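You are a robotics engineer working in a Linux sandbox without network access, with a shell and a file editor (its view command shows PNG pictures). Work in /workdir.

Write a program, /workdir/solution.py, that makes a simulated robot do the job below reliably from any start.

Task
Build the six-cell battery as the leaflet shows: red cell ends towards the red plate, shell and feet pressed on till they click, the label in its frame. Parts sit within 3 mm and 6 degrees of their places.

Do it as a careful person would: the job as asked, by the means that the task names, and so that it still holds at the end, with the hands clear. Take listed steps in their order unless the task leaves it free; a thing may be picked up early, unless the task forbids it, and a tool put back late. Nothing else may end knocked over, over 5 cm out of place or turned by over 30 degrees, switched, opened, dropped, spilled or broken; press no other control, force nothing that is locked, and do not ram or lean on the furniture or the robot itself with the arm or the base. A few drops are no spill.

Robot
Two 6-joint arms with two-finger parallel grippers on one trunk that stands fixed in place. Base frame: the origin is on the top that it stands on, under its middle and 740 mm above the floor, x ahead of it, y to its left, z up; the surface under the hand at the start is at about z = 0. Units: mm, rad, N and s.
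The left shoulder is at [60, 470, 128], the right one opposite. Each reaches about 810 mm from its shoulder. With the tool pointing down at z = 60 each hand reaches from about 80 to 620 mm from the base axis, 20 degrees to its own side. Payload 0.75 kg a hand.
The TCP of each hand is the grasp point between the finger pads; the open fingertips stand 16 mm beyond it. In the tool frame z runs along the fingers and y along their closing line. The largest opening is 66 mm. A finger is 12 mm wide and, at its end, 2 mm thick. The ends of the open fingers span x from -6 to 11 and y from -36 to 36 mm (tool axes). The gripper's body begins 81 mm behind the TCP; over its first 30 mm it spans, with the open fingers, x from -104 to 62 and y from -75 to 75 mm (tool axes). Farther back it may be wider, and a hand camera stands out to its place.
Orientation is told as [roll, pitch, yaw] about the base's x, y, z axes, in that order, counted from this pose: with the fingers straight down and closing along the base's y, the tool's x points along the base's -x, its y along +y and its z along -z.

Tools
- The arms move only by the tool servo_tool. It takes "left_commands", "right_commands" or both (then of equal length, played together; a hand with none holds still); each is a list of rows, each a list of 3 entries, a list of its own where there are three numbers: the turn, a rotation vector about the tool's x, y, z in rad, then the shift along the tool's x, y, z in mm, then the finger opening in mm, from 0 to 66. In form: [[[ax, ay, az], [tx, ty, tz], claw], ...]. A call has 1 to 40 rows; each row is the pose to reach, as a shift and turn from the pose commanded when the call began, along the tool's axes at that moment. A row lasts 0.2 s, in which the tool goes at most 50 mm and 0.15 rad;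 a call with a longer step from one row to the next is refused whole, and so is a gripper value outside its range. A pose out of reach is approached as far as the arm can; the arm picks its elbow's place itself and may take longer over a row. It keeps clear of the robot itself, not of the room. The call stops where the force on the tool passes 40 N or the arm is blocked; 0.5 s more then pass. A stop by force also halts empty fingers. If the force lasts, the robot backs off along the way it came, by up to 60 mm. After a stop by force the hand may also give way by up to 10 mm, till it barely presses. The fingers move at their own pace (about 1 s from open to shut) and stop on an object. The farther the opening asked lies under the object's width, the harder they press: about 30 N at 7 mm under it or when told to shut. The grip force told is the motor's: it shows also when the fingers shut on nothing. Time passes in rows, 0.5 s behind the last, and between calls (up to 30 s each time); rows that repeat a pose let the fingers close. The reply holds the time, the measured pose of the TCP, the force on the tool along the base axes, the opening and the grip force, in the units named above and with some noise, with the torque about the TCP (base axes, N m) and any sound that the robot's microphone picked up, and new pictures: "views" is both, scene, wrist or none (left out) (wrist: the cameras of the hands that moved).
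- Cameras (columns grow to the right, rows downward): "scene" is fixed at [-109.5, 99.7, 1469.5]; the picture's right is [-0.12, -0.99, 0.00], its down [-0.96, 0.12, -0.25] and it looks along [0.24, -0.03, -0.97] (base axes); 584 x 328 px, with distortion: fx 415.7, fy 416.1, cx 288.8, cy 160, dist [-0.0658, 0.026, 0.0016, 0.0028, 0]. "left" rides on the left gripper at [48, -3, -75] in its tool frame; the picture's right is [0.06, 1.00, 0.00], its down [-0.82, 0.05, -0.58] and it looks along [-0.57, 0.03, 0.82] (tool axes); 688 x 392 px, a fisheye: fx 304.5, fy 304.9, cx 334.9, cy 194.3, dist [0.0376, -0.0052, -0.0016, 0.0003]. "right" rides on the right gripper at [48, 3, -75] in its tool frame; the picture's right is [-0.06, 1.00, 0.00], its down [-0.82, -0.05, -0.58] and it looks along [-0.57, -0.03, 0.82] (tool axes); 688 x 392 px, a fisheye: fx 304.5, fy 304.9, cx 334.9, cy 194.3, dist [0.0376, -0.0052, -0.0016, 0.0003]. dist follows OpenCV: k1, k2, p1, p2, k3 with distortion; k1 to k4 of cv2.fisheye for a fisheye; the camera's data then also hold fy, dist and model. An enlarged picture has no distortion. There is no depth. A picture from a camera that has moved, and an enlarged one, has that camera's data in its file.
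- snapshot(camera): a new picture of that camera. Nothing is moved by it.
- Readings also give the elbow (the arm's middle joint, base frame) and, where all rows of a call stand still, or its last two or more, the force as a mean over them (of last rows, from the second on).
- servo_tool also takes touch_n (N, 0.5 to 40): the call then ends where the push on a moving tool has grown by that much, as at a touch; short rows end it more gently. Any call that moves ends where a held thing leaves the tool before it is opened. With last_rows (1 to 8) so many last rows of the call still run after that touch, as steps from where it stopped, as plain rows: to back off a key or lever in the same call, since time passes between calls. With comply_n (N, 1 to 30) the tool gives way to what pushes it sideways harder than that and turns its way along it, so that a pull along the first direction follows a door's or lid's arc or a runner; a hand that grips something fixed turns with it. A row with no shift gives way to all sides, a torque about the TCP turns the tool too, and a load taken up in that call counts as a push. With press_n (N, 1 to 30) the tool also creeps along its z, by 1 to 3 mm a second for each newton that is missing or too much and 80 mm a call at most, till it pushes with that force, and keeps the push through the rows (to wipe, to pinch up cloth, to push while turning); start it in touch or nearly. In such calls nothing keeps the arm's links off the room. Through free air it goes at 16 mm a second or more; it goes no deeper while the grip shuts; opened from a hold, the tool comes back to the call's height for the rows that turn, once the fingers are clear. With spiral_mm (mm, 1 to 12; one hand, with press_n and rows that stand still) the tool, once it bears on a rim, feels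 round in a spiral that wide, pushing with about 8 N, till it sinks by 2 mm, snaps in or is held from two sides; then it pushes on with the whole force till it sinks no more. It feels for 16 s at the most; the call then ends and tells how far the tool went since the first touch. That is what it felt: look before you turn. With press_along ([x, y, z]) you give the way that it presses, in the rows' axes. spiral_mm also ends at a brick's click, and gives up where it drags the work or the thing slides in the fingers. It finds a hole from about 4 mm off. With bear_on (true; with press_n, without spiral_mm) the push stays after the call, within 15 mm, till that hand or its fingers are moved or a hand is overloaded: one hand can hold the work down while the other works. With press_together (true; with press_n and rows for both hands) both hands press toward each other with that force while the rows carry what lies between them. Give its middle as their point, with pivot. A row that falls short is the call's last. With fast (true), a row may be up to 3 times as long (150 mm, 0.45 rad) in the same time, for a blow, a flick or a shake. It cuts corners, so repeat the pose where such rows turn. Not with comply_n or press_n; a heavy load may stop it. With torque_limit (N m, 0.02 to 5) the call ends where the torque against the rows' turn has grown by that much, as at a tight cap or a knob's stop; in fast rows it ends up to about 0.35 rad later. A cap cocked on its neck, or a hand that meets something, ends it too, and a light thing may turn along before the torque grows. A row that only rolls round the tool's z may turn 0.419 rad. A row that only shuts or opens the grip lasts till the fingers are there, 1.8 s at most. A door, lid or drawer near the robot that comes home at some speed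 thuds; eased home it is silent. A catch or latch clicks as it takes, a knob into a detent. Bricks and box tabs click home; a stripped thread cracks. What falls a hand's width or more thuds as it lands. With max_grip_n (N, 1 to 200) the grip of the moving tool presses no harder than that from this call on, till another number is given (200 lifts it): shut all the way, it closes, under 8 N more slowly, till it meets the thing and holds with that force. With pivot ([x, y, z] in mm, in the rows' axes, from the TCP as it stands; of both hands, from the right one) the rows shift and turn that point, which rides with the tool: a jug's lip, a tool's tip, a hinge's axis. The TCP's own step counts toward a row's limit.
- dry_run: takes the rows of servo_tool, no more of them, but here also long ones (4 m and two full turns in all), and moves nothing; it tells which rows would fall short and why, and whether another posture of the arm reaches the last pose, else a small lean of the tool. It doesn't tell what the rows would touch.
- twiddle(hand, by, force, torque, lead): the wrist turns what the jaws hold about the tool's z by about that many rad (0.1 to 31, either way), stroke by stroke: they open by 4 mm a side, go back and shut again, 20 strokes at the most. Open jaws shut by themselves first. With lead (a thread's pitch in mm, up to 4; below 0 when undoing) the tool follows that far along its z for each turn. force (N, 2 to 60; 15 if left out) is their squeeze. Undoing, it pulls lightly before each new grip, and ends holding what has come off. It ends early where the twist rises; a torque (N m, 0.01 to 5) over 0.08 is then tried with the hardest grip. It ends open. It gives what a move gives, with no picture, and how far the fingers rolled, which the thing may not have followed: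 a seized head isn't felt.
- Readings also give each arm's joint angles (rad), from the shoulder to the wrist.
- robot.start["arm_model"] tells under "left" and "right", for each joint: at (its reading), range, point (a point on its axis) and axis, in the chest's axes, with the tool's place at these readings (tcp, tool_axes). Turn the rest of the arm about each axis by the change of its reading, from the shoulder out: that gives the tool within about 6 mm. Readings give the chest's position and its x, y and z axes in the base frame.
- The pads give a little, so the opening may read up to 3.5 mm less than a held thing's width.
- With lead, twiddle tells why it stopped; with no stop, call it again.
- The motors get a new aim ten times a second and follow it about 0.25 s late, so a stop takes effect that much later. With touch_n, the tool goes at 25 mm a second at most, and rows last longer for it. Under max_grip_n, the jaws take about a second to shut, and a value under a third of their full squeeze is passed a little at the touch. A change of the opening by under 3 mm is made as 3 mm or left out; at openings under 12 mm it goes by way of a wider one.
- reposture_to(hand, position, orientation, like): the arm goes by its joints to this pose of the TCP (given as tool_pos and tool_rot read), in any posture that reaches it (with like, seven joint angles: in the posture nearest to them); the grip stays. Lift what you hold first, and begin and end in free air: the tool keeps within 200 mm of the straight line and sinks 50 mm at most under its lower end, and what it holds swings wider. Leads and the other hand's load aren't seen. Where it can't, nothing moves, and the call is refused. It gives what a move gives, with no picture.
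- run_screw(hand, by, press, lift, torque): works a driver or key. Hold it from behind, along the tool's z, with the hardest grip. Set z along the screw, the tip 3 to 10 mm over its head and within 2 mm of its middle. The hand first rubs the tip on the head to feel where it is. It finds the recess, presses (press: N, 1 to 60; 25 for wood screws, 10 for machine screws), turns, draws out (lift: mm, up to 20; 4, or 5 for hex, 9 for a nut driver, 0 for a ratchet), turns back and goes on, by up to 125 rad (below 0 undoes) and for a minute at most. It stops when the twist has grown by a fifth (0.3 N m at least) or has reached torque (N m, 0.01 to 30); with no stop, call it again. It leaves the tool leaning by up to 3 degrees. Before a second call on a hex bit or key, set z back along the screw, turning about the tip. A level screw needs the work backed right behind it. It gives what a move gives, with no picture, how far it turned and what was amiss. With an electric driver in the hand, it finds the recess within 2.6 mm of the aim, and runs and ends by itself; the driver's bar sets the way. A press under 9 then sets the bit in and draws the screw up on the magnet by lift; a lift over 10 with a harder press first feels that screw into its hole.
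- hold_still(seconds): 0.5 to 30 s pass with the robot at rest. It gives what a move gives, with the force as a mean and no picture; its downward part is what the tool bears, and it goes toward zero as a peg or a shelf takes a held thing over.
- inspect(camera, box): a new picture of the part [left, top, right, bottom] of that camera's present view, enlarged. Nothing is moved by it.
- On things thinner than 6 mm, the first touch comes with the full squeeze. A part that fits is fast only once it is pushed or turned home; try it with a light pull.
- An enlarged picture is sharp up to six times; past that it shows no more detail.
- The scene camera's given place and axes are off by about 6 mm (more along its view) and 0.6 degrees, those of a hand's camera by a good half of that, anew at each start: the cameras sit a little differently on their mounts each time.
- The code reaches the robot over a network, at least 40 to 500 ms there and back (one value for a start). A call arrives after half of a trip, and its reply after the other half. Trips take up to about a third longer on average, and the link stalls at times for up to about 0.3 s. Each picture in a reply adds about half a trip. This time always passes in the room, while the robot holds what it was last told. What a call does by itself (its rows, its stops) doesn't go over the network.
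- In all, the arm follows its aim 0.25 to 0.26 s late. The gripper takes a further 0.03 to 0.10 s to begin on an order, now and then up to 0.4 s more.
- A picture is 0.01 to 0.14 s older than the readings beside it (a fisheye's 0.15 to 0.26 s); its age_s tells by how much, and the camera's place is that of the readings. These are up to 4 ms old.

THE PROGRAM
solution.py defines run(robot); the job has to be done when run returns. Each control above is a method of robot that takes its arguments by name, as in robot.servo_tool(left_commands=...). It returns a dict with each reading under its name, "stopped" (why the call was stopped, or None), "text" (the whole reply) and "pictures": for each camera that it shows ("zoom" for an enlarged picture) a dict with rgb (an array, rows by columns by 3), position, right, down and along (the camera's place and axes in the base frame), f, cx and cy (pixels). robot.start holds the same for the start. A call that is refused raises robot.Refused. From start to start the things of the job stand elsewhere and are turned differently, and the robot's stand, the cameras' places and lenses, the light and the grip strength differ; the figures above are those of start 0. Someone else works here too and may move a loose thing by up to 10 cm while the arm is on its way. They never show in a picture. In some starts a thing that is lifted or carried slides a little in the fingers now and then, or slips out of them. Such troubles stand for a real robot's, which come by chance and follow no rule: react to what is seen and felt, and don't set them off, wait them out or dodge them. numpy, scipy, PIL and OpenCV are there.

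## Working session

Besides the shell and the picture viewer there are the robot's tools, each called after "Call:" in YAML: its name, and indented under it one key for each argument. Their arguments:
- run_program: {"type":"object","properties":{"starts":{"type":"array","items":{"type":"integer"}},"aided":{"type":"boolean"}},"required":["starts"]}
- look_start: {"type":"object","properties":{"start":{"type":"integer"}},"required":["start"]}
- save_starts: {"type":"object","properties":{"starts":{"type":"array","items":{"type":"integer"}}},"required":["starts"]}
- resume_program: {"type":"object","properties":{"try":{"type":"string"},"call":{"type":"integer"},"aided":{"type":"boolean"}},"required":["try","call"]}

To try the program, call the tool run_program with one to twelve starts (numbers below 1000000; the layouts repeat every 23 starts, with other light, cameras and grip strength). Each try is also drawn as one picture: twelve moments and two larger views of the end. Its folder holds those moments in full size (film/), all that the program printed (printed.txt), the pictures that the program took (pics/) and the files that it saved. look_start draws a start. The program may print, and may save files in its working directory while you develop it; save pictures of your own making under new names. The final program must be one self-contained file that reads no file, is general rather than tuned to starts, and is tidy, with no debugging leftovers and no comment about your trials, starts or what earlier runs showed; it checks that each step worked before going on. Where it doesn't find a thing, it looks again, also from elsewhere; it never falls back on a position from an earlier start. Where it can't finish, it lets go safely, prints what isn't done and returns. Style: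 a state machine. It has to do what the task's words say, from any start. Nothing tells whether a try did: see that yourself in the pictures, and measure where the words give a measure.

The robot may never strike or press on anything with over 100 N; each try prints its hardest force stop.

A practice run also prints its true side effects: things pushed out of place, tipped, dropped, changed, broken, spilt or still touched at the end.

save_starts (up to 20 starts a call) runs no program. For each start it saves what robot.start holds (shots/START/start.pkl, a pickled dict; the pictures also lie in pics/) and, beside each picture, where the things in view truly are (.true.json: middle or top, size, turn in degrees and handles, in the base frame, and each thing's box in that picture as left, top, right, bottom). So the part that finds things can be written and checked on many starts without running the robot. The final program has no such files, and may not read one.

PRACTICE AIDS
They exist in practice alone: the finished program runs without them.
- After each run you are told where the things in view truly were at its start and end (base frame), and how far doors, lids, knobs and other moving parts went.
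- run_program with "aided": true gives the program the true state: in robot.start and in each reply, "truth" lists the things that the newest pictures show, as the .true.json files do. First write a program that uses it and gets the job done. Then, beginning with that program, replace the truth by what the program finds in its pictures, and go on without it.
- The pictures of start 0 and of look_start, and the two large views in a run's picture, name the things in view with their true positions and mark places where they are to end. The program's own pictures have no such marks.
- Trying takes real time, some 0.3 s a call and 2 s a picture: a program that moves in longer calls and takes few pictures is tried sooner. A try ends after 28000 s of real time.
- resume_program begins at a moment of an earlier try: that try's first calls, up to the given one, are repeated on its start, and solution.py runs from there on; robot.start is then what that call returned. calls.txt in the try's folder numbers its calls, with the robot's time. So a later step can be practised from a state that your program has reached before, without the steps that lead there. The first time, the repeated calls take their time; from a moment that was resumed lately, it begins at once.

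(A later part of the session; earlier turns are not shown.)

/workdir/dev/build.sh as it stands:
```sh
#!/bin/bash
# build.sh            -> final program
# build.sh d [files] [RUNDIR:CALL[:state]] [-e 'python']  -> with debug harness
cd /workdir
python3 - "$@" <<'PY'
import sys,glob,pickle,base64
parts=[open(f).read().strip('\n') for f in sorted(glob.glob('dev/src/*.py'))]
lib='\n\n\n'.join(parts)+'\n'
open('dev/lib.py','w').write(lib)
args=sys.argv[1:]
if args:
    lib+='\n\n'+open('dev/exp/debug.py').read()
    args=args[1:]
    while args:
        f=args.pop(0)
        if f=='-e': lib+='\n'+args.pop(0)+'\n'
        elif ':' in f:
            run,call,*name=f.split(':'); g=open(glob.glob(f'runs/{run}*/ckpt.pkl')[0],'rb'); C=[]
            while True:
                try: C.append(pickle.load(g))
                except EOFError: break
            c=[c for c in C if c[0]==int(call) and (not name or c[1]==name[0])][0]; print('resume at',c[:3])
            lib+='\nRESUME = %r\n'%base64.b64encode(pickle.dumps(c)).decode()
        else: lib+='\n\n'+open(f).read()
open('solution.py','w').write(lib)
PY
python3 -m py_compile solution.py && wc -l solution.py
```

```bash
cd /workdir; cat dev/src/15_pictures.py dev/src/25_fit.py
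```

```text
# --------------------------------------------------------------------------- pictures

FAINT = 0.015
TIP = np.array([3.0, 0.0, 16.2])
FINGER = np.vstack([grid((-2, 8), (0, 1.5), (16.2,)), grid((-30,), (7.5, 27), (-57,)), grid((29,), (5, 28), (-52,)),
                    grid((-20, 18), (5, 24), (-33,)), grid((-20, 22), (8, 40), (-80,))])
FINGER_FACES = ConvexHull(FINGER).equations


# A pixel's tones: the logarithms of red over green and of blue over green, the brightness, the brightness over
# that of the surroundings, and how much less blue than these it is.
Tones = namedtuple('Tones', 'r b light ratio warmth')


def neutral(t, within=0.15):
    return ramp(within - np.hypot(t.r, t.b), 0.08)


COLOURS = {
    'teal': lambda t: ramp(-t.r - 1.6 * np.maximum(t.b + 0.03, 0) - 0.08, 0.12) * ramp(t.b + 0.15, 0.08),
    'green': lambda t: ramp(-t.r - 0.06, 0.1) * ramp(-t.b - 0.05, 0.1),
    'red': lambda t: ramp(t.r - 0.4, 0.15) * ramp(t.b + 0.4 * t.r + 0.02, 0.1),
    'yellow': lambda t: ramp(-t.b - 1.5 * np.abs(t.r - 0.02) - 0.13, 0.15),
    'blue': lambda t: ramp(-t.r - 0.08, 0.06) * ramp(t.b + 0.35 * t.r + 0.01, 0.04),
    'dark': lambda t: neutral(t, 0.24) * np.maximum(ramp(75 - t.light, 30), ramp(0.72 - t.ratio, 0.2)),
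    'grey': lambda t: neutral(t, 0.155) * ramp(t.light - 55, 25) * ramp(190 - t.light, 25),
    'white': lambda t: neutral(t, 0.155) * ramp(t.light - 130, 30),
    'cream': lambda t: (ramp(t.warmth - 0.012, 0.02) * ramp(-t.b - 0.03, 0.03) * ramp(t.b + 0.25, 0.05)
                        * ramp(0.11 - np.abs(t.r - 0.03), 0.04) * ramp(t.light - 45, 25)),
}


def lookup(image, pixels):
    pixels = np.asarray(pixels, np.float32)
    table = pixels.reshape(len(pixels), -1, 2)
    values = cv2.remap(image, table, None, cv2.INTER_LINEAR, borderMode=cv2.BORDER_REPLICATE)
    return values.reshape(pixels.shape[:-1] + image.shape[2:])


def blocked(faces, eye, points):
    """Whether the sight lines from eye to the points pass through a convex body."""
    height, slope = faces[:, :3] @ eye + faces[:, 3], (points - eye) @ faces[:, :3].T
    crossing = -height / np.where(np.abs(slope) < 1e-9, 1e-9, slope)
    enters = np.where(slope < 0, crossing, 0).max(-1)
    return enters < np.where(slope >= 0, crossing, 1).min(-1).clip(max=1)


class View:
    """A hand camera's picture, with its lens and the camera's pose."""

    def __init__(self, picture):
        self.rgb = np.ascontiguousarray(picture['rgb'])
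        self.focal = np.array([picture['f'], picture.get('fy', picture['f'])], float)
        self.centre = np.array([picture['cx'], picture['cy']], float)
        self.fisheye = np.array(picture['dist'], float) if picture.get('model') == 'fisheye' else None
        axes = orthonormal(np.array([picture['right'], picture['down'], picture['along']], float).T)
        self.read = pose(picture['position'], axes)
        self.pose, self.height = self.read, max(self.read[2, 3], 100.0)
        self.tool, self.width, self.cast, self.maps = None, 66.0, np.zeros(2), {}

    def _bend(self, angle):
        k, square = self.fisheye, angle * angle
        return 1 + square * (k[0] + square * (k[1] + square * (k[2] + square * k[3])))

    def project(self, points, camera=None):
        camera = self.pose if camera is None else camera
        local = (np.asarray(points, float) - camera[:3, 3]) @ camera[:3, :3]
        if self.fisheye is None:
            scale = 1 / np.maximum(local[..., 2], 1e-3)
        else:
            radius = np.hypot(local[..., 0], local[..., 1]) + 1e-12
            angle = np.minimum(np.arctan2(radius, local[..., 2]), 1.7)
            scale = angle * self._bend(angle) / radius
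        return local[..., :2] * scale[..., None] * self.focal + self.centre

    def rays(self, pixels):
        flat = (np.asarray(pixels, float) - self.centre) / self.focal
        if self.fisheye is None:
            depth = np.ones(flat.shape[:-1])
        else:
            radius = np.linalg.norm(flat, axis=-1) + 1e-12
            angle = radius
            for _ in range(6):
                angle = radius / self._bend(angle)
            depth = radius / np.tan(angle)
        return unit(np.concatenate([flat, depth[..., None]], -1)) @ self.pose[:3, :3].T

    def on_plane(self, pixels, height):
        """Where the rays through these pixels meet the level plane at that height."""
        rays = self.rays(pixels)
        reach = (height - self.pose[2, 3]) / np.minimum(rays[..., 2], -1e-3)
        return self.pose[:3, 3] + rays * reach[..., None]

    def pixel_size(self, point):
        return np.linalg.norm(point - self.pose[:3, 3]) / self.focal[0]

    def sees(self, points):
        """Which points are in the picture and not behind a finger."""
        pixels = self.project(points)
        inside = ((pixels > 3) & (pixels < np.array(self.rgb.shape[1::-1]) - 4)).all(-1)
        inside &= unit(points - self.pose[:3, 3]) @ self.pose[:3, 2] > 0.5
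        if self.tool is not None:
            to_tool = inverse(self.tool)
            for side in (1, -1):
                mirror = np.array([1, side, 1])
                shift = np.array([0, self.width / 2, 0])
                inside &= ~blocked(FINGER_FACES, apply(to_tool, self.pose[:3, 3]) * mirror - shift,
                                   apply(to_tool, points) * mirror - shift)
        return inside

    def in_hand(self):
        """The same picture, placed in the tool's frame."""
        other = copy.copy(self)
        other.pose, other.tool = inverse(self.tool) @ self.pose, np.eye(4)
        return other

    def smooth(self):
        if 'smooth' not in self.maps:
            self.maps['smooth'] = cv2.GaussianBlur(self.rgb.astype(np.float32), (0, 0), 0.6 if self.fisheye is not None else 1.1)
        return self.maps['smooth']

    def colour(self, name):
        """How well each pixel matches a colour, from 0 to 1."""
        if name not in self.maps:
            self.maps[name] = COLOURS[name](self.tones()).astype(np.float32)
        return self.maps[name]

    def surroundings(self, image):
        """The median of a map of 0 to 255 over some 40 mm round each pixel."""
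        scale = min(self.height / self.focal[0] / 2, 1.0)
        small = cv2.resize(image, None, fx=scale, fy=scale, interpolation=cv2.INTER_AREA)
        return cv2.resize(cv2.medianBlur(np.clip(small + 0.5, 0, 255).astype(np.uint8), 21).astype(np.float32), image.shape[::-1])

    def tones(self):
        if 'tones' not in self.maps:
            logs, light = np.log(self.smooth() + 8), self.smooth().mean(2)
            red, blue = logs[..., 0] - logs[..., 1] - self.cast[0], logs[..., 2] - logs[..., 1] - self.cast[1]
            self.maps['tones'] = Tones(red, blue, light, (light + 10) / (self.surroundings(light) + 10),
                                       (self.surroundings(128 + 400 * blue) - 128) / 400 - blue)
        return self.maps['tones']

    def edges(self):
        """Thin edges, as their strength times the cosine and the sine of twice their direction."""
        if 'edges' not in self.maps:
            image = self.smooth()
            level = 8 * (cv2.blur(image, (5, 5)).mean(2, keepdims=True) + 30)
            dx, dy = cv2.Sobel(image, cv2.CV_32F, 1, 0) / level, cv2.Sobel(image, cv2.CV_32F, 0, 1) / level
            double = np.dstack([(dx * dx - dy * dy).mean(2), (2 * dx * dy).mean(2)])
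            power, angle = np.linalg.norm(double, axis=2), np.arctan2(double[..., 1], double[..., 0]) / 2
            rows, columns = np.indices(power.shape, np.float32)
            crest = np.ones(power.shape, bool)
            for way in (1, -1):
                crest &= power >= cv2.remap(power, columns + way * np.cos(angle), rows + way * np.sin(angle), cv2.INTER_LINEAR)
            self.maps['edges'] = double * (crest / (power + FAINT ** 2))[..., None]
        return self.maps['edges']

    def sample(self, name, pixels, level):
        """A colour's or the edges' map at these pixels, blurred over about 2 ** level pixels."""
        if (name, 0) not in self.maps:
            self.maps[name, 0] = cv2.GaussianBlur(self.edges() if name == 'edges' else self.colour(name), (0, 0), 0.8)
        for k in range(1, level + 1):
            if (name, k) not in self.maps:
                self.maps[name, k] = cv2.pyrDown(self.maps[name, k - 1]) * (1.7 if name == 'edges' else 1)
        return lookup(self.maps[name, level], pixels / 2 ** level)
# --------------------------------------------------------------------------- fitting shapes to pictures
# A shape is a function of the eye's place in the thing's own frame. It gives the edges seen from there,
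# as points with their directions, and spots: (colour, points, weight) that should have that colour, or
# with a negative weight should not.

def segment(a, b, spacing=3.0):
    a, b = np.array(a, float), np.array(b, float)
    count = int(np.clip(np.linalg.norm(b - a) / spacing, 4, 14))
    shares = (np.arange(count)[:, None] + 0.8) / (count + 0.6)
    return np.hstack([a + (b - a) * shares, np.tile(unit(b - a), (count, 1))])


def polygon(corners):
    return np.vstack([segment(corners[k - 1], corners[k]) for k in range(len(corners))])


def rectangle(x, y, z):
    return polygon([(x, y, z), (-x, y, z), (-x, -y, z), (x, -y, z)])


def panel(left, right, y, low, high):
    """An upright rectangle."""
    return polygon([(left, y, low), (right, y, low), (right, y, high), (left, y, high)])


def box_edges(eye, half):
    """The edges of a box that border on a face turned to the eye."""
    edges = []
    for along in range(3):
        u, v = (along + 1) % 3, (along + 2) % 3
        for su in (1, -1):
            for sv in (1, -1):
                if su * eye[u] > half[u] or sv * eye[v] > half[v]:
                    ends = np.zeros((2, 3))
                    ends[:, u], ends[:, v], ends[:, along] = su * half[u], sv * half[v], (-half[along], half[along])
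                    edges.append(segment(*ends))
    return np.vstack(edges)


def ring(eye, x, radius, facing=0):
    """The part in sight of a circle round the x axis; all of it, if it is an end (facing 1 or -1) turned to the eye."""
    angles = np.arange(20) * np.pi / 10 + np.arctan2(eye[2], eye[1])
    out = np.c_[0 * angles, np.cos(angles), np.sin(angles)]
    edges = np.hstack([out * radius + (x, 0, 0), np.cross((1, 0, 0), out)])
    return edges if facing * (eye[0] - x) > 0 else edges[out @ eye > radius + 0.15 * np.hypot(*eye[1:])]


def flanks(eye, first, last, radius):
    """The two outlines of a cylinder round the x axis."""
    bearing, spread = np.arctan2(eye[2], eye[1]), np.arccos(min(1.0, radius / np.hypot(*eye[1:])))
    sides = [radius * np.array([np.cos(bearing + way * spread), np.sin(bearing + way * spread)]) for way in (1, -1)]
    return np.vstack([segment((first, *side), (last, *side)) for side in sides])


def outline(shape, view, frame):
    """The edges and spots of a shape at that pose which this picture shows, and their share of all."""
    edges, spots = shape(apply(inverse(frame), view.pose[:3, 3]))
    shown = view.sees(apply(frame, edges[:, :3]))
    spots = [(name, points[view.sees(apply(frame, points))], weight / len(points)) for name, points, weight in spots]
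    return edges[shown], [spot for spot in spots if len(spot[1])], shown.mean()


def carried(frames, points):
    return np.einsum('nij,kj->nki', frames[:, :3, :3], points) + frames[:, None, :3, 3]


def match(view, edges, spots, frames, blur):
    """How well the picture bears out the edges, and the colours, at each of many poses."""
    level = int(np.clip(np.round(np.log2(max(blur / view.pixel_size(frames[0, :3, 3]), 1e-3))), 0, 5))
    lines = np.zeros(len(frames))
    if len(edges):
        pixels = view.project(carried(frames, edges[:, :3]))
        way = unit(view.project(carried(frames, edges[:, :3] + edges[:, 3:])) - pixels)
        seen = view.sample('edges', pixels, level)
        agree = seen[..., 0] * (way[..., 1] ** 2 - way[..., 0] ** 2) - seen[..., 1] * 2 * way[..., 0] * way[..., 1]
        lines = np.tanh(2.5 * agree).clip(min=-0.1).mean(1)
    colours = sum(weight * view.sample(name, view.project(carried(frames, points)), max(level - 1, 0)).sum(1)
                  for name, points, weight in spots)
    return lines, colours + np.zeros(len(frames))


def rating(shape, view, frame):
    lines, colours = match(view, *outline(shape, view, frame)[:2], frame[None], 0.3)
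    return lines[0] + 0.5 * colours[0]


def nearest_edges(view, edges, frame, reach):
    """For each model edge point the nearest clear edge across it: its pixel, the way across, and a weight."""
    pixels = view.project(apply(frame, edges[:, :3]))
    way = unit(view.project(apply(frame, edges[:, :3] + edges[:, 3:])) - pixels)
    across = way[:, ::-1] * (1, -1)
    steps = np.arange(-np.ceil(reach) - 2, np.ceil(reach) + 3)
    line = pixels[:, None] + across[:, None] * steps[:, None]
    profile = sum(lookup(view.smooth(), line + shift * way[:, None]) for shift in (-1.5, 0, 1.5)) / 3
    slope = np.linalg.norm(profile[:, 2:] - profile[:, :-2], axis=2) / (3.5 * (profile.mean((1, 2))[:, None] + 30))
    left, middle, right = slope[:, :-2], slope[:, 1:-1], slope[:, 2:]
    strength = middle ** 2 / (middle ** 2 + FAINT ** 2) * ((middle >= left) & (middle > right))
    best = np.arange(len(edges)), (strength * middle ** 0.3 * np.exp(-(steps[2:-2] / reach) ** 2)).argmax(1)
    offset = steps[2:-2][best[1]] + ((left - right) / (2 * np.minimum(left - 2 * middle + right, -1e-9)))[best].clip(-1, 1)
    return pixels + across * offset[:, None], across, strength[best]


class Fit:
    """A search for a shape's pose round a guess. Spread (shifts, then turns) is along the given axes."""

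    def __init__(self, shape, views, guess, spread, axes=None):
        self.shape, self.guess, self.spread = shape, guess, np.array(spread, float)
        self.axes = rotation((0, 0, yaw_of(guess))) if axes is None else axes
        self.views = [view for view in views if outline(shape, view, guess)[2] > 0.3]
        self.pose, self.lines, self.colours, self.score = guess, 0.0, 0.0, -1.0

    def poses(self, x):
        steps = np.atleast_2d(x) * self.spread
        frames = np.tile(self.guess, (len(steps), 1, 1))
        frames[:, :3, :3] = Rotation.from_rotvec(steps[:, 3:] @ self.axes.T).as_matrix() @ self.guess[:3, :3]
        frames[:, :3, 3] += steps[:, :3] @ self.axes.T
        return frames

    def rate(self, x, blur):
        frames = self.poses(x)
        marks = np.mean([match(view, *outline(self.shape, view, frames[0])[:2], frames, blur) for view in self.views], 0)
        return marks[0] + 0.5 * marks[1] - 0.006 * np.sum(np.atleast_2d(x) ** 2, 1), marks

    def polish(self, x, reaches=(1.5, 1.0, 0.6, 0.4, 0.4)):
        """Draws the shape's edges on to the pictures' ones, which are sought within these distances."""
        for reach in reaches:
            frames = self.poses(np.vstack([x, x + 1e-3 * np.eye(6)]))
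            rows = [np.c_[np.eye(6), x]]
            for view in self.views:
                edges = outline(self.shape, view, frames[0])[0]
                if len(edges):
                    size = view.pixel_size(frames[0, :3, 3])
                    width = max(reach / size, 1.5)
                    found, across, strength = nearest_edges(view, edges, frames[0], width)
                    miss = np.sum((view.project(carried(frames, edges[:, :3])) - found) * across, 2)
                    weight = strength / np.sqrt(1 + (2.5 * miss[0] / width) ** 2) / np.hypot(0.8, 0.25 / size)
                    rows.append(np.c_[(miss[1:] - miss[0]).T / 1e-3, miss[0]] * weight[:, None])
            rows = np.vstack(rows)
            x = x - np.linalg.lstsq(rows[:, :6], rows[:, 6], rcond=None)[0]
        return x

    def run(self, count=1500, finalists=4):
        if not self.views:
            return self
        random = np.random.default_rng(0)
        size = np.abs(self.shape(np.array([0.0, 30.0, 200.0]))[0][:, :3]).max()
        width = max(self.spread[:3].max(), 0.6 * size * self.spread[3:].max())
        x, scale = np.vstack([np.zeros(6), 1.2 * random.normal(size=(count, 6))]), 1.0
        while True:
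            x = x[np.argsort(-self.rate(x, 0.35 * scale * width)[0])[:24]]
            if scale * width < 1.5:
                break
            scale *= 0.4
            x = np.vstack([x, np.repeat(x, count // 48, 0) + scale * random.normal(size=(count // 48 * 24, 6))])
        starts = []
        for candidate in x:
            if len(starts) < finalists and all(np.abs(candidate - other).max() * width > 1.0 for other in starts):
                starts.append(candidate)
        for start in starts + [np.zeros(6)]:
            found = self.polish(start)
            score, marks = self.rate(found, 0.3)
            if score[0] > self.score:
                self.pose, self.score, (self.lines, self.colours) = self.poses(found)[0], score[0], marks[:, 0]
        return self
```

```bash
cd /workdir; cat dev/src/30_jig.py
```

```text
# --------------------------------------------------------------------------- the jig, and calibration on it
# Jig frame: x along the shell towards the red plate, y towards the board's slot, z up from the bench.

FLOOR = 10.0
BAYS = (-70.0, 0.0, 70.0)
LANES = (-15.0, 7.0)
MARKS = np.array([(bay + end, lane, FLOOR) for end in (22, -22) for bay in BAYS for lane in LANES])
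IS_PLUS = np.arange(12) < 6


def mark_blobs(view):
    """Middles of the small red and white spots on a dull ground: rows of (is red, column, row)."""
    image = cv2.GaussianBlur(view.rgb.astype(np.float32), (0, 0), 0.7)
    red = image[..., 0] - (image[..., 1] + image[..., 2]) / 2
    light = image.mean(2)
    ground = cv2.medianBlur(light.astype(np.uint8), 21)
    red = red - cv2.medianBlur(np.clip(red + 128, 0, 255).astype(np.uint8), 21) + 128
    found = []
    for is_red, signal, level in ((1, red, 0.3 * ground + 8), (0, light - ground, 0.4 * ground + 12)):
        count, labels, boxes, _ = cv2.connectedComponentsWithStats((signal > level).astype(np.uint8))
        for i in range(1, count):
            x, y, w, h, area = boxes[i]
            if not 6 < area < 600 or min(x, y, light.shape[1] - x - w, light.shape[0] - y - h) < 4:
                continue
            window = np.s_[y - 4:y + h + 4, x - 4:x + w + 4]
            spot = cv2.dilate((labels[window] == i).astype(np.uint8), np.ones((3, 3)))
            ring = cv2.dilate(spot, np.ones((5, 5))) > spot
            if light[window][ring].std() > 0.2 * light[window][ring].mean() + 3:
                continue
            weight = np.clip(signal[window] - np.median(signal[window][ring]), 0, None) * spot
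            moments = cv2.moments(weight.astype(np.float32))
            if moments['m00'] > 0:
                found.append((is_red, x - 4 + moments['m10'] / moments['m00'], y - 4 + moments['m01'] / moments['m00']))
    return np.array(found).reshape(-1, 3)


def match_marks(view, blobs, jig, within):
    """Pairs of (mark numbers, pixels) for the spots that lie where that jig pose puts the marks."""
    if not len(blobs):
        return np.zeros(0, int), np.zeros((0, 2))
    spots = apply(inverse(jig), view.on_plane(blobs[:, 1:], FLOOR))
    distance = np.linalg.norm(spots[:, None] - MARKS, axis=2) + 1000 * (blobs[:, :1] != IS_PLUS)
    numbers = np.flatnonzero(distance.min(0) < within)
    return numbers, blobs[distance.argmin(0)[numbers], 1:]


def search_jig(view, blobs):
    """The jig pose that explains most spots, tried from every two red spots a bay or two apart."""
    spots = view.on_plane(blobs[:, 1:], FLOOR)
    reds = spots[blobs[:, 0] == 1]
    best, most = None, 6.0
    for a in reds:
        for b in reds:
            length = np.linalg.norm(b - a)
            if not 0.85 < length / (70 * max(1, round(length / 70))) < 1.15 or length > 165:
                continue
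            yaw = np.arctan2(b[1] - a[1], b[0] - a[0])
            model = apply(flat_pose(0, 0, 0, yaw), MARKS * length / (70 * max(1, round(length / 70))))
            for mark in model[IS_PLUS]:
                apart = np.linalg.norm((spots[:, None] - (model - mark + a))[..., :2], axis=2)
                apart += 1000 * (blobs[:, :1] != IS_PLUS)
                score = np.exp(-(apart.min(0) / 6) ** 2).sum()
                if score > most:
                    numbers = np.flatnonzero(apart.min(0) < 8)
                    best, most = (flat_pose(*(a - mark)[:2], 0, yaw), numbers, blobs[apart.argmin(0)[numbers], 1:]), score
    return best


def finger_shape(width):
    """The outline of both fingers' ends at that opening."""
    edges = []
    for side in (1, -1):
        front, outer, back = ((x, side * (width / 2 + y), TIP[2]) for x, y in ((8, -0.1), (8, 1.5), (-2, -0.1)))
        edges += [segment(outer, np.add(outer, (5.8, side * 13.8, -30)), 2), segment(front, back, 1.5),
                  segment(back, np.add(back, (-10.8, side * 3.05, -30)), 2), segment(front, outer)]
    return lambda eye: (np.vstack(edges), [])


class Calibration:
    """Finds the arms' errors and the jig's pose from sightings of the marks and of the fingers."""

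    TIPS = TIP + grid((0,), (-20, 20), (0,))
    # An arm's errors: the offsets of its joints, the shift of its base, and the shift and turn of its camera.
    SPREAD = np.r_[0.02, 0.01, 0.015, 0.05, 0.04, 0.04, 4, 4, 2, 2, 2, 2, 0.004, 0.004, 0.004]

    def __init__(self, arms):
        self.arms, self.jig, self.first = arms, None, None
        self.sightings, self.tips, self.tints = ({arm: [] for arm in arms} for _ in range(3))
        self.values, self.misses = np.zeros(3 + len(self.SPREAD) * len(arms)), {}

    def add(self, view):
        """Takes in the marks that a picture shows, and the tint of the grey floor between them."""
        arm, blobs = view.arm, mark_blobs(view)
        if len(self.sightings[arm]) >= 3:
            numbers, pixels = match_marks(view, blobs, self.jig, 5.0)
        else:
            found = search_jig(view, blobs)
            if found is None or (self.jig is not None and np.linalg.norm((found[0] - self.jig)[:3, 3]) > 60):
                return False
            _, numbers, pixels = found
            self.first = found[0] if self.first is None else self.first
        if len(numbers) < 4:
            return False
        view.maps = {}
        self.sightings[arm].append((view, numbers, pixels))
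        self.solve(3)
        floor = apply(self.jig, MARKS[numbers] - np.outer(np.where(IS_PLUS[numbers], 12, -12), (1, 0, 0)))
        logs = np.log(lookup(view.smooth(), view.project(floor, arm.chain.forward(view.joints) @ arm.mount)) + 8)
        self.tints[arm] += list(logs[:, [0, 2]] - logs[:, [1]])
        arm.cast = np.median(self.tints[arm], 0)
        return True

    def add_fingers(self, view):
        seen = view.in_hand()
        seen.tool = None
        fit = Fit(finger_shape(view.width), [seen], np.eye(4), (1.5, 1.5, 1.5, 0.001, 0.001, 0.02), np.eye(3)).run()
        if fit.lines > 0.5:
            self.tips[view.arm].append(apply(inverse(seen.pose) @ fit.pose, self.TIPS))
        return fit.lines > 0.5

    @staticmethod
    def corrected(arm, errors):
        return arm.model.corrected(errors[:6], errors[6:9]), CAMERAS[arm.side] @ nudge(errors[9:])

    def unpack(self, x):
        return self.first @ flat_pose(x[0], x[1], 0, x[2] / 100), x[3:].reshape(len(self.arms), -1) * self.SPREAD

    def residuals(self, x):
        jig, errors = self.unpack(x)
        marks, misses, priors = apply(jig, MARKS), [], [x[:3] / 50, x[3:]]
        for arm, error in zip(self.arms, errors):
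            key, (chain, mount) = (arm, jig.tobytes(), error.tobytes()), self.corrected(arm, error)
            if key not in self.misses:
                self.misses[key] = [view.project(marks[numbers], chain.forward(view.joints) @ mount) - pixels
                                    for view, numbers, pixels in self.sightings[arm]]
            misses += self.misses[key]
            priors += [np.ravel(apply(mount, tips) - self.TIPS) / 0.15 for tips in self.tips[arm]]
        return np.concatenate(misses).ravel() / 0.4, np.concatenate(priors)

    def solve(self, steps=6):
        self.misses = {}
        self.values = least_squares(self.residuals, self.values, steps)
        self.jig, errors = self.unpack(self.values)
        for arm, error in zip(self.arms, errors):
            arm.chain, arm.mount = self.corrected(arm, error)
```

```bash
cd /workdir; dev/build.sh d
```

```text
2309 solution.py
```

Call:
run_program:
  starts: [37,38,39,41,42,43]
  aided: true

```text
start 37: the program ran to its end; ended at 1929 s after 973 calls; force stops 0; side effects: none; picture: runs/036_start37/film.png
truly, at the start (base frame, mm): round cell middle [62.0, 99.0, 9.0], turned 128.0 degrees; round cell middle [360.0, 21.0, 12.0], turned -71.0 degrees; round cell middle [466.0, 55.0, 9.0], turned 116.0 degrees; round cell middle [401.0, 343.0, 9.0], turned -40.0 degrees; round cell middle [281.0, 66.0, 15.0], turned -151.0 degrees; round cell middle [146.0, -82.0, 9.0], turned 105.0 degrees; black contact plate middle [392.0, 142.0, 15.0], turned -92.0 degrees; white contact plate middle [395.0, 242.0, 15.0], turned -92.0 degrees; white contact plate middle [390.0, 92.0, 15.0], turned -92.0 degrees; red contact plate middle [393.0, 192.0, 15.0], turned -92.0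 degrees; green protection board middle [338.0, -591.0, 9.0], turned 150.0 degrees; yellow connector middle [291.0, -309.0, 15.0], turned 113.0 degrees; rating label middle [429.0, -93.0, 75.0], turned -107.0 degrees; upper shell middle [449.0, -290.0, 15.0], turned 37.0 degrees; rubber foot middle [137.0, -169.0, 4.0], turned 92.0 degrees; rubber foot middle [199.0, -175.0, 4.0], turned -24.0 degrees
truly, at the end (base frame, mm): round cell middle [260.0, -31.0, 19.0], turned -90.0 degrees; round cell middle [259.0, -170.0, 19.0], turned -90.0 degrees; round cell middle [259.0, -100.0, 19.0], turned -89.0 degrees; round cell middle [282.0, -170.0, 19.0], turned -90.0 degrees; yellow connector middle [297.0, -170.0, 19.0], turned 90.0 degrees; rating label middle [274.0, -102.0, 32.0], turned 0.0 degrees; upper shell middle [275.0, -100.0, 26.0], turned 90.0 degrees; rubber foot middle [275.0, -10.0, 36.0], turned 74.0 degrees; rubber foot middle [275.0, -190.0, 36.0], turned -58.0 degrees; parts board middle [311.0, -379.0, 6.0], turned -97.0 degrees; parts board middle [320.0, 170.0, 7.0], turned -92.0 degrees; lower shell middle [275.0, -100.0, 15.0], turned -90.0 degrees; leaflet middle [584.0, 200.0, 133.0], turned -90.0 degrees; label feeder middle [466.0, -104.0, 38.0], turned -107.0 degrees
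The battery is built
calls 973 t 1928.6 cpu 107

start 38: the program ran to its end; ended at 1900 s after 896 calls; force stops 0; side effects: none; picture: runs/036_start38/film.png
truly, at the start (base frame, mm): round cell middle [75.0, 233.0, 9.0], turned 87.0 degrees; round cell middle [146.0, 351.0, 9.0], turned 101.0 degrees; round cell middle [300.0, 336.0, 17.0], turned -126.0 degrees; round cell middle [131.0, -5.0, 9.0], turned 42.0 degrees; round cell middle [334.0, 467.0, 9.0], turned -62.0 degrees; round cell middle [417.0, 101.0, 9.0], turned -67.0 degrees; black contact plate middle [377.0, 265.0, 15.0], turned -90.0 degrees; white contact plate middle [377.0, 365.0, 15.0], turned -90.0 degrees; white contact plate middle [377.0, 215.0, 15.0], turned -90.0 degrees; red contact plate middle [377.0, 315.0, 15.0], turned -90.0 degrees; green protection board middle [86.0, -234.0, 9.0], turned 177.0 degrees; yellow connector middle [310.0, -151.0, 9.0], turned 12.0 degrees; rating label middle [370.0, -15.0, 75.0], turned -99.0 degrees; upper shell middle [395.0, -244.0, 16.0], turned 175.0 degrees; rubber foot middle [438.0, -122.0, 4.0], turned -100.0 degrees; rubber foot middle [65.0, -323.0, 4.0], turned -149.0 degrees
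truly, at the end (base frame, mm): round cell middle [260.0, -70.0, 19.0], turned -90.0 degrees; round cell middle [259.0, 70.0, 19.0], turned -90.0 degrees; green protection board middle [296.0, 30.0, 19.0], turned -90.0 degrees; yellow connector middle [297.0, -70.0, 19.0], turned 90.0 degrees; rating label middle [276.0, -1.0, 32.0], turned 180.0 degrees; upper shell middle [275.0, 0.0, 26.0], turned -90.0 degrees; rubber foot middle [275.0, 90.0, 36.0], turned -89.0 degrees; rubber foot middle [275.0, -90.0, 36.0], turned -173.0 degrees; parts board middle [325.0, -324.0, 6.0], turned -84.0 degrees; parts board middle [305.0, 290.0, 7.0], turned -90.0 degrees; leaflet middle [573.0, 325.0, 133.0], turned -88.0 degrees; label feeder middle [407.0, -21.0, 38.0], turned -99.0 degrees; lower shell middle [275.0, 0.0, 15.0], turned -90.0 degrees
Trouble: stopped in row 7 (left hand): the held thing left the tool; the commanded pose is now the measured one
The battery is built
calls 896 t 1900.1 cpu 104

start 39: the program ran to its end; ended at 1549 s after 791 calls; force stops 0; side effects: none; picture: runs/036_start39/film.png
truly, at the start (base frame, mm): round cell middle [54.0, 181.0, 9.0], turned 58.0 degrees; round cell middle [179.0, 217.0, 9.0], turned 139.0 degrees; round cell middle [402.0, 569.0, 9.0], turned 158.0 degrees; round cell middle [32.0, 258.0, 9.0], turned 150.0 degrees; round cell middle [410.0, 161.0, 9.0], turned 72.0 degrees; round cell middle [394.0, 200.0, 9.0], turned -164.0 degrees; black contact plate middle [377.0, 365.0, 15.0], turned -90.0 degrees; white contact plate middle [377.0, 465.0, 15.0], turned -90.0 degrees; white contact plate middle [377.0, 315.0, 15.0], turned -90.0 degrees; red contact plate middle [377.0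, 415.0, 15.0], turned -90.0 degrees; green protection board middle [221.0, -203.0, 13.0], turned 8.0 degrees; yellow connector middle [375.0, -39.0, 12.0], turned 86.0 degrees; rating label middle [467.0, 58.0, 75.0], turned -96.0 degrees; upper shell middle [513.0, -208.0, 15.0], turned -152.0 degrees; rubber foot middle [316.0, -145.0, 10.0], turned 160.0 degrees; rubber foot middle [122.0, -177.0, 4.0], turned 113.0 degrees
truly, at the end (base frame, mm): round cell middle [259.0, 30.0, 19.0], turned -90.0 degrees; round cell middle [259.0, 100.0, 19.0], turned -90.0 degrees; round cell middle [281.0, 30.0, 19.0], turned -90.0 degrees; round cell middle [282.0, 100.0, 19.0], turned -90.0 degrees; green protection board middle [296.0, 130.0, 19.0], turned -90.0 degrees; yellow connector middle [297.0, 30.0, 19.0], turned 90.0 degrees; rating label middle [467.0, 58.0, 75.0], turned -96.0 degrees; upper shell middle [275.0, 100.0, 26.0], turned -90.0 degrees; rubber foot middle [320.0, -141.0, 10.0], turned 158.0 degrees; rubber foot middle [122.0, -177.0, 4.0], turned 113.0 degrees; parts board middle [305.0, 390.0, 7.0], turned -90.0 degrees; parts board middle [364.0, -192.0, 6.0], turned -88.0 degrees; leaflet middle [583.0, 396.0, 133.0], turned -90.0 degrees; lower shell middle [275.0, 100.0, 15.0], turned -90.0 degrees
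Trouble: the right arm has no clear way
Trouble: the right arm has no clear way
Trouble: the right arm has no clear way
Trouble: the right arm has no clear way
Trouble: the right arm has no clear way
Trouble: the right arm has no clear way
Trouble: the right arm has no clear way
Trouble: the right arm has no clear way
Trouble: the right arm has no clear way
Trouble: the right arm has no clear way
Trouble: the right arm has no clear way
Trouble: the right arm has no clear way
Trouble: the right arm has no clear way
Trouble: the right arm has no clear way
Trouble: the right arm has no clear way
Trouble: the right arm has no clear way
Trouble: the right arm has no clear way
Trouble: the right arm has no clear way
Trouble: the right arm has no clear way
Not done: the foot of step 6
Not done: the foot of step 6
Not done: the label of step 7
calls 791 t 1548.5 cpu 122

start 41: the program ran to its end; ended at 1841 s after 957 calls; force stops 0; side effects: none; picture: runs/036_start41/film.png
truly, at the start (base frame, mm): round cell middle [210.0, 199.0, 15.0], turned 2.0 degrees; round cell middle [81.0, -61.0, 9.0], turned 79.0 degrees; round cell middle [306.0, 54.0, 13.0], turned -134.0 degrees; round cell middle [170.0, -123.0, 9.0], turned -43.0 degrees; round cell middle [94.0, 200.0, 9.0], turned 133.0 degrees; round cell middle [184.0, 386.0, 9.0], turned -131.0 degrees; black contact plate middle [377.0, 165.0, 15.0], turned -90.0 degrees; white contact plate middle [377.0, 265.0, 15.0], turned -90.0 degrees; white contact plate middle [377.0, 115.0, 15.0], turned -90.0 degrees; red contact plate middle [377.0, 215.0, 15.0], turned -90.0 degrees; green protection board middle [308.0, -545.0, 13.0], turned 133.0 degrees; yellow connector middle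 [115.0, -291.0, 9.0], turned 88.0 degrees; rating label middle [363.0, -86.0, 75.0], turned -88.0 degrees; upper shell middle [456.0, -360.0, 16.0], turned -81.0 degrees; rubber foot middle [330.0, -324.0, 10.0], turned -111.0 degrees; rubber foot middle [329.0, -261.0, 10.0], turned 89.0 degrees
truly, at the end (base frame, mm): round cell middle [283.0, -100.0, 19.0], turned -90.0 degrees; round cell middle [260.0, -169.0, 19.0], turned -90.0 degrees; round cell middle [260.0, -29.0, 19.0], turned -90.0 degrees; round cell middle [282.0, -169.0, 19.0], turned -90.0 degrees; white contact plate middle [271.0, -135.0, 19.0], turned 90.0 degrees; green protection board middle [297.0, -70.0, 19.0], turned -90.0 degrees; rating label middle [276.0, -100.0, 32.0], turned 0.0 degrees; upper shell middle [275.0, -100.0, 26.0], turned 90.0 degrees; rubber foot middle [275.0, -190.0, 36.0], turned -91.0 degrees; rubber foot middle [275.0, -10.0, 36.0], turned 117.0 degrees; parts board middle [383.0, -395.0, 6.0], turned -97.0 degrees; parts board middle [305.0, 190.0, 7.0], turned -90.0 degrees; leaflet middle [534.0, 212.0, 133.0], turned -91.0 degrees; lower shell middle [275.0, -100.0, 15.0], turned -90.0 degrees; label feeder middle [401.0, -85.0, 38.0], turned -88.0 degrees
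Trouble: the left arm fell short
The battery is built
calls 957 t 1840.9 cpu 112

start 42: the program ran to its end; ended at 2243 s after 1021 calls; force stops 0; side effects: none; picture: runs/036_start42/film.png
truly, at the start (base frame, mm): round cell middle [255.0, 238.0, 17.0], turned 85.0 degrees; round cell middle [118.0, 96.0, 9.0], turned -138.0 degrees; round cell middle [298.0, 346.0, 15.0], turned -20.0 degrees; round cell middle [405.0, 14.0, 9.0], turned 92.0 degrees; round cell middle [345.0, 32.0, 9.0], turned -70.0 degrees; round cell middle [142.0, -104.0, 9.0], turned -91.0 degrees; black contact plate middle [409.0, 189.0, 15.0], turned -97.0 degrees; white contact plate middle [422.0, 289.0, 15.0], turned -97.0 degrees; white contact plate middle [403.0, 140.0, 15.0], turned -97.0 degrees; red contact plate middle [416.0, 239.0, 15.0], turned -97.0 degrees; green protection board middle [49.0, -162.0, 9.0], turned -22.0 degrees; yellow connector middle [300.0, -420.0, 15.0], turned 73.0 degrees; rating label middle [453.0, -119.0, 75.0], turned -77.0 degrees; upper shell middle [466.0, -351.0, 16.0], turned -129.0 degrees; rubber foot middle [189.0, -101.0, 4.0], turned 114.0 degrees; rubber foot middle [288.0, -265.0, 10.0], turned -107.0 degrees
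truly, at the end (base frame, mm): round cell middle [259.0, -101.0, 19.0], turned -90.0 degrees; round cell middle [281.0, -100.0, 19.0], turned -90.0 degrees; round cell middle [281.0, -171.0, 19.0], turned -90.0 degrees; green protection board middle [296.0, -70.0, 19.0], turned -90.0 degrees; yellow connector middle [297.0, -170.0, 19.0], turned 90.0 degrees; rating label middle [275.0, -101.0, 32.0], turned 0.0 degrees; upper shell middle [275.0, -100.0, 26.0], turned -90.0 degrees; rubber foot middle [275.0, -10.0, 36.0], turned 106.0 degrees; rubber foot middle [275.0, -190.0, 36.0], turned -88.0 degrees; parts board middle [353.0, -398.0, 6.0], turned -105.0 degrees; parts board middle [341.0, 223.0, 7.0], turned -97.0 degrees; lower shell middle [275.0, -100.0, 15.0], turned -90.0 degrees; leaflet middle [584.0, 200.0, 133.0], turned -90.0 degrees; label feeder middle [490.0, -110.0, 38.0], turned -77.0 degrees
Trouble: the foot is not seen in its seat
The battery is built
calls 1021 t 2243.0 cpu 107

start 43: the program ran to its end; ended at 1736 s after 912 calls; force stops 0; side effects: none; picture: runs/036_start43/film.png
truly, at the start (base frame, mm): round cell middle [193.0, 138.0, 9.0], turned -69.0 degrees; round cell middle [91.0, 200.0, 9.0], turned -46.0 degrees; round cell middle [317.0, 586.0, 12.0], turned 99.0 degrees; round cell middle [336.0, 250.0, 9.0], turned -62.0 degrees; round cell middle [221.0, 448.0, 15.0], turned 29.0 degrees; round cell middle [115.0, 74.0, 9.0], turned 89.0 degrees; black contact plate middle [382.0, 401.0, 15.0], turned -98.0 degrees; white contact plate middle [395.0, 500.0, 15.0], turned -98.0 degrees; white contact plate middle [375.0, 351.0, 15.0], turned -98.0 degrees; red contact plate middle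 [389.0, 451.0, 15.0], turned -98.0 degrees; green protection board middle [515.0, -115.0, 9.0], turned 27.0 degrees; yellow connector middle [149.0, -35.0, 12.0], turned -15.0 degrees; rating label middle [433.0, 64.0, 75.0], turned -94.0 degrees; upper shell middle [312.0, -248.0, 16.0], turned -104.0 degrees; rubber foot middle [143.0, -261.0, 10.0], turned -66.0 degrees; rubber foot middle [157.0, -177.0, 10.0], turned 67.0 degrees
truly, at the end (base frame, mm): round cell middle [258.0, 29.0, 19.0], turned -90.0 degrees; round cell middle [281.0, 100.0, 19.0], turned -90.0 degrees; round cell middle [258.0, 100.0, 19.0], turned -90.0 degrees; round cell middle [281.0, 30.0, 19.0], turned -90.0 degrees; yellow connector middle [297.0, 31.0, 19.0], turned -90.0 degrees; rating label middle [274.0, 103.0, 32.0], turned -180.0 degrees; upper shell middle [274.0, 100.0, 26.0], turned 90.0 degrees; rubber foot middle [275.0, 10.0, 36.0], turned -62.0 degrees; rubber foot middle [274.0, 190.0, 36.0], turned 87.0 degrees; parts board middle [314.0, 435.0, 7.0], turned -98.0 degrees; parts board middle [242.0, -196.0, 6.0], turned -106.0 degrees; leaflet middle [574.0, 373.0, 133.0], turned -93.0 degrees; lower shell middle [275.0, 100.0, 15.0], turned -90.0 degrees; label feeder middle [471.0, 62.0, 38.0], turned -94.0 degrees
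The battery is built
calls 912 t 1735.7 cpu 98
```

```bash
cd /workdir; python3 dev/rep.py 036 2>&1 | cut -c1-200 | awk '!/no clear way/ || c++<3'; grep -n -m1 -B28 -A12 "no clear way" runs/036_start39/log.txt | cut -c1-200
```

```text
== 036_start37 #969 t1913 cpu107 finish 
   {'search': 3, 'relay': 2} ['[273.4 -105.2 0. ] -90.14 views [13, 11] fingers [2, 2] med 0.19 rms 0.36']
   low: locate foot -0.94, approach upper shell -0.05
   label: ['1.20[-1.2 1.9 0.4 0. 0.1 0.5]'] lays 3
   off: []
== 036_start38 #893 t1891 cpu103 finish 
   {'search': 2, 'relay': 1, 'recover': 1} ['[275.1 -2.4 0. ] -90.75 views [12, 14] fingers [2, 2] med 0.19 rms 0.32']
   244 #501 fetch cell [0. -15.] 'stopped in row 7 (left hand): the held thing left the tool; the commanded pose is now the measured
   low: 
   label: ['1.23[0.7 -0.4 0.4 0. 0.1 -0.2]'] lays 3
   off: ['cell-70 [-2.  0.  0.] yaw 0 tilt 11']
== 036_start39 #752 t1453 cpu120 relay foot [-90. 0.5]
   {'search': 2, 'relay': 19, 'recover': 18} ['[276.3 101.8 0. ] -89.54 views [15, 13] fingers [2, 2] med 0.17 rms 0.35']
   retries 3 #111 insert black plate [-105. -4.]
   333 #750 relay foot [-90. 0.5] 'the right arm has no clear way') <- relay set_down travel
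   336 #751 relay foot [-90. 0.5] 'the right arm has no clear way') <- relay set_down travel
   339 #752 relay foot [-90. 0.5] 'the right arm has no clear way') <- relay set_down travel
   low: locate foot -0.23
   label: [] lays 0
== 036_start41 #953 t1826 cpu112 finish 
   {'search': 1, 'relay': 2, 'recover': 1} ['[273.5 -98.6 0. ] -89.84 views [13, 15] fingers [2, 2] med 0.21 rms 0.50']
   278 #582 fetch cell [-70. 7.] 'the left arm fell short') <- fetch travel follow
   low: fetch foot -0.00, approach upper shell -0.05
   label: ['1.07[0.1 0.2 0.4 -0. 0.1 -0.2]'] lays 4
   off: ['cell-70 [-1.  2.  0.] yaw 0 tilt 34']
== 036_start42 #1017 t2227 cpu107 finish 
   {'search': 2, 'relay': 2, 'recover': 1} ['[273.9 -103.5 0. ] -90.27 views [11, 15] fingers [2, 2] med 0.15 rms 0.26']
   377 #803 check foot [90. 0.5] 'the foot is not seen in its seat') <- check
   low: locate foot 0.04, fetch foot -0.03, check foot -0.16, approach upper shell -0.03
   label: ['1.23[-0.5 0.5 0.4 0. 0.1 0.1]'] lays 7
   off: ['cell70 [-1. -2.  0.] yaw 0 tilt 11', 'cell70 [-1. -2.  0.] yaw 0 tilt 11']
== 036_start43 #909 t1728 cpu98 finish 
   {'search': 2} ['[277.4 99.8 0. ] -90.1 views [15, 13] fingers [2, 2] med 0.20 rms 0.45']
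   low: approach upper shell -0.03
   label: ['1.22[-1.1 -0.6 0.4 -0. 0.1 0.1]'] lays 5
305-    descend [0.4 0.5 0.6] F [-0.3 -2.5 0.9] #702
306-    grip r 63.4 -> 63.3
307-#704 t1350 cpu81 check upper shell [0. 0.5]
308-    fit check v[111, 112] 1.04 (0.68 0.74) moved [0.8 -0.1 0.9 0.4 0.1 0.1] each ['1.01', '1.08'] vs truth [1.8 3.6 -2.6] tilt 0
309-#709 t1357 cpu82 click upper shell [0. 0.5]
310-    grip l 0 -> 0.0
311-    settle l [-0.9 -0.1 0.1 0.1 0. -0.3] #716
312-    descend [1.1 -0.7 2.1] F [-3.8 4.7 12.6] #722
313-    push 8 [0.8 -0.2 2.1] F [-0.9 1.1 11.1] #723
314-    push 12 [1. -0.1 2. ] F [1. -2.7 16.5] #724
315-    push 16 [1.1 0. 1.9] F [3.1 -4.4 19.5] #725
316-      #726 servo_tool: heard: snap
317-    push 20 [1.1 0.5 0.8] F [1.4 -1. 20.8] #726
318-#727 t1396 cpu83 fetch foot [-90. 0.5]
319-    plan left 6.7 at [320.3 -142.5 7.2] hold [0. 0. -0.4] lean 0.42 roll 0.00 
320-    fit locate v[113] 0.72 (0.53 0.42) moved [-0. 4.5 -1.8 0.5 -1.7 0.4] vs truth [6.7 -0.6 -4.8] tilt 0
321-#730 t1403 cpu84 search foot [-90. 0.5]
322-    parts label 1.23 (469 63), foot 1.17 (126 -176), foot 1.15 (321 -142) | leaflet True
323-#737 t1420 cpu85 fetch foot [-90. 0.5]
324-    plan right 9.0 at [321.5 -142.4 6.8] hold [0. 0. -2.] lean 0.00 roll 0.00 relay
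325-    fit locate v[116] 1.25 (0.75 1.00) moved [0.9 0.3 2.2 0.2 0.2 -0. ] vs truth [3.6 3.3 -0.8] tilt 0
326-    plan right 9.0 at [319.6 -141.7 9.2] hold [0. 0. -2.] lean 0.00 roll 0.00 relay
327-    fit fetch v[116, 117] 1.05 (0.56 0.99) moved [-0.6 0. 1.5 -0.1 0.4 0. ] each ['1.17', '0.94'] vs truth [3.7 2.7 0.7] tilt 0
328-    grip r 25.0 -> 25.5
329-    settle r [0.4 -0.2 1.6 0.2 -0.2 -0. ] #746
330-    settle r [0.1 0.4 0.4 0.1 -0. 0. ] #748
331-    grip r 0 -> 14.0
332-#750 t1444 cpu86 relay foot [-90. 0.5]
333:  !! Trouble('the right arm has no clear way') <- relay set_down travel
334-#750 t1444 cpu88 recover foot [-90. 0.5]
335-#751 t1448 cpu88 relay foot [-90. 0.5]
336-  !! Trouble('the right arm has no clear way') <- relay set_down travel
337-#751 t1448 cpu90 recover foot [-90. 0.5]
338-#752 t1453 cpu90 relay foot [-90. 0.5]
339-  !! Trouble('the right arm has no clear way') <- relay set_down travel
340-#752 t1453 cpu92 recover foot [-90. 0.5]
341-#752 t1453 cpu92 relay foot [-90. 0.5]
342-  !! Trouble('the right arm has no clear way') <- relay set_down travel
343-#752 t1453 cpu94 recover foot [-90. 0.5]
344-#752 t1453 cpu94 relay foot [-90. 0.5]
345-  !! Trouble('the right arm has no clear way') <- relay set_down travel
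```

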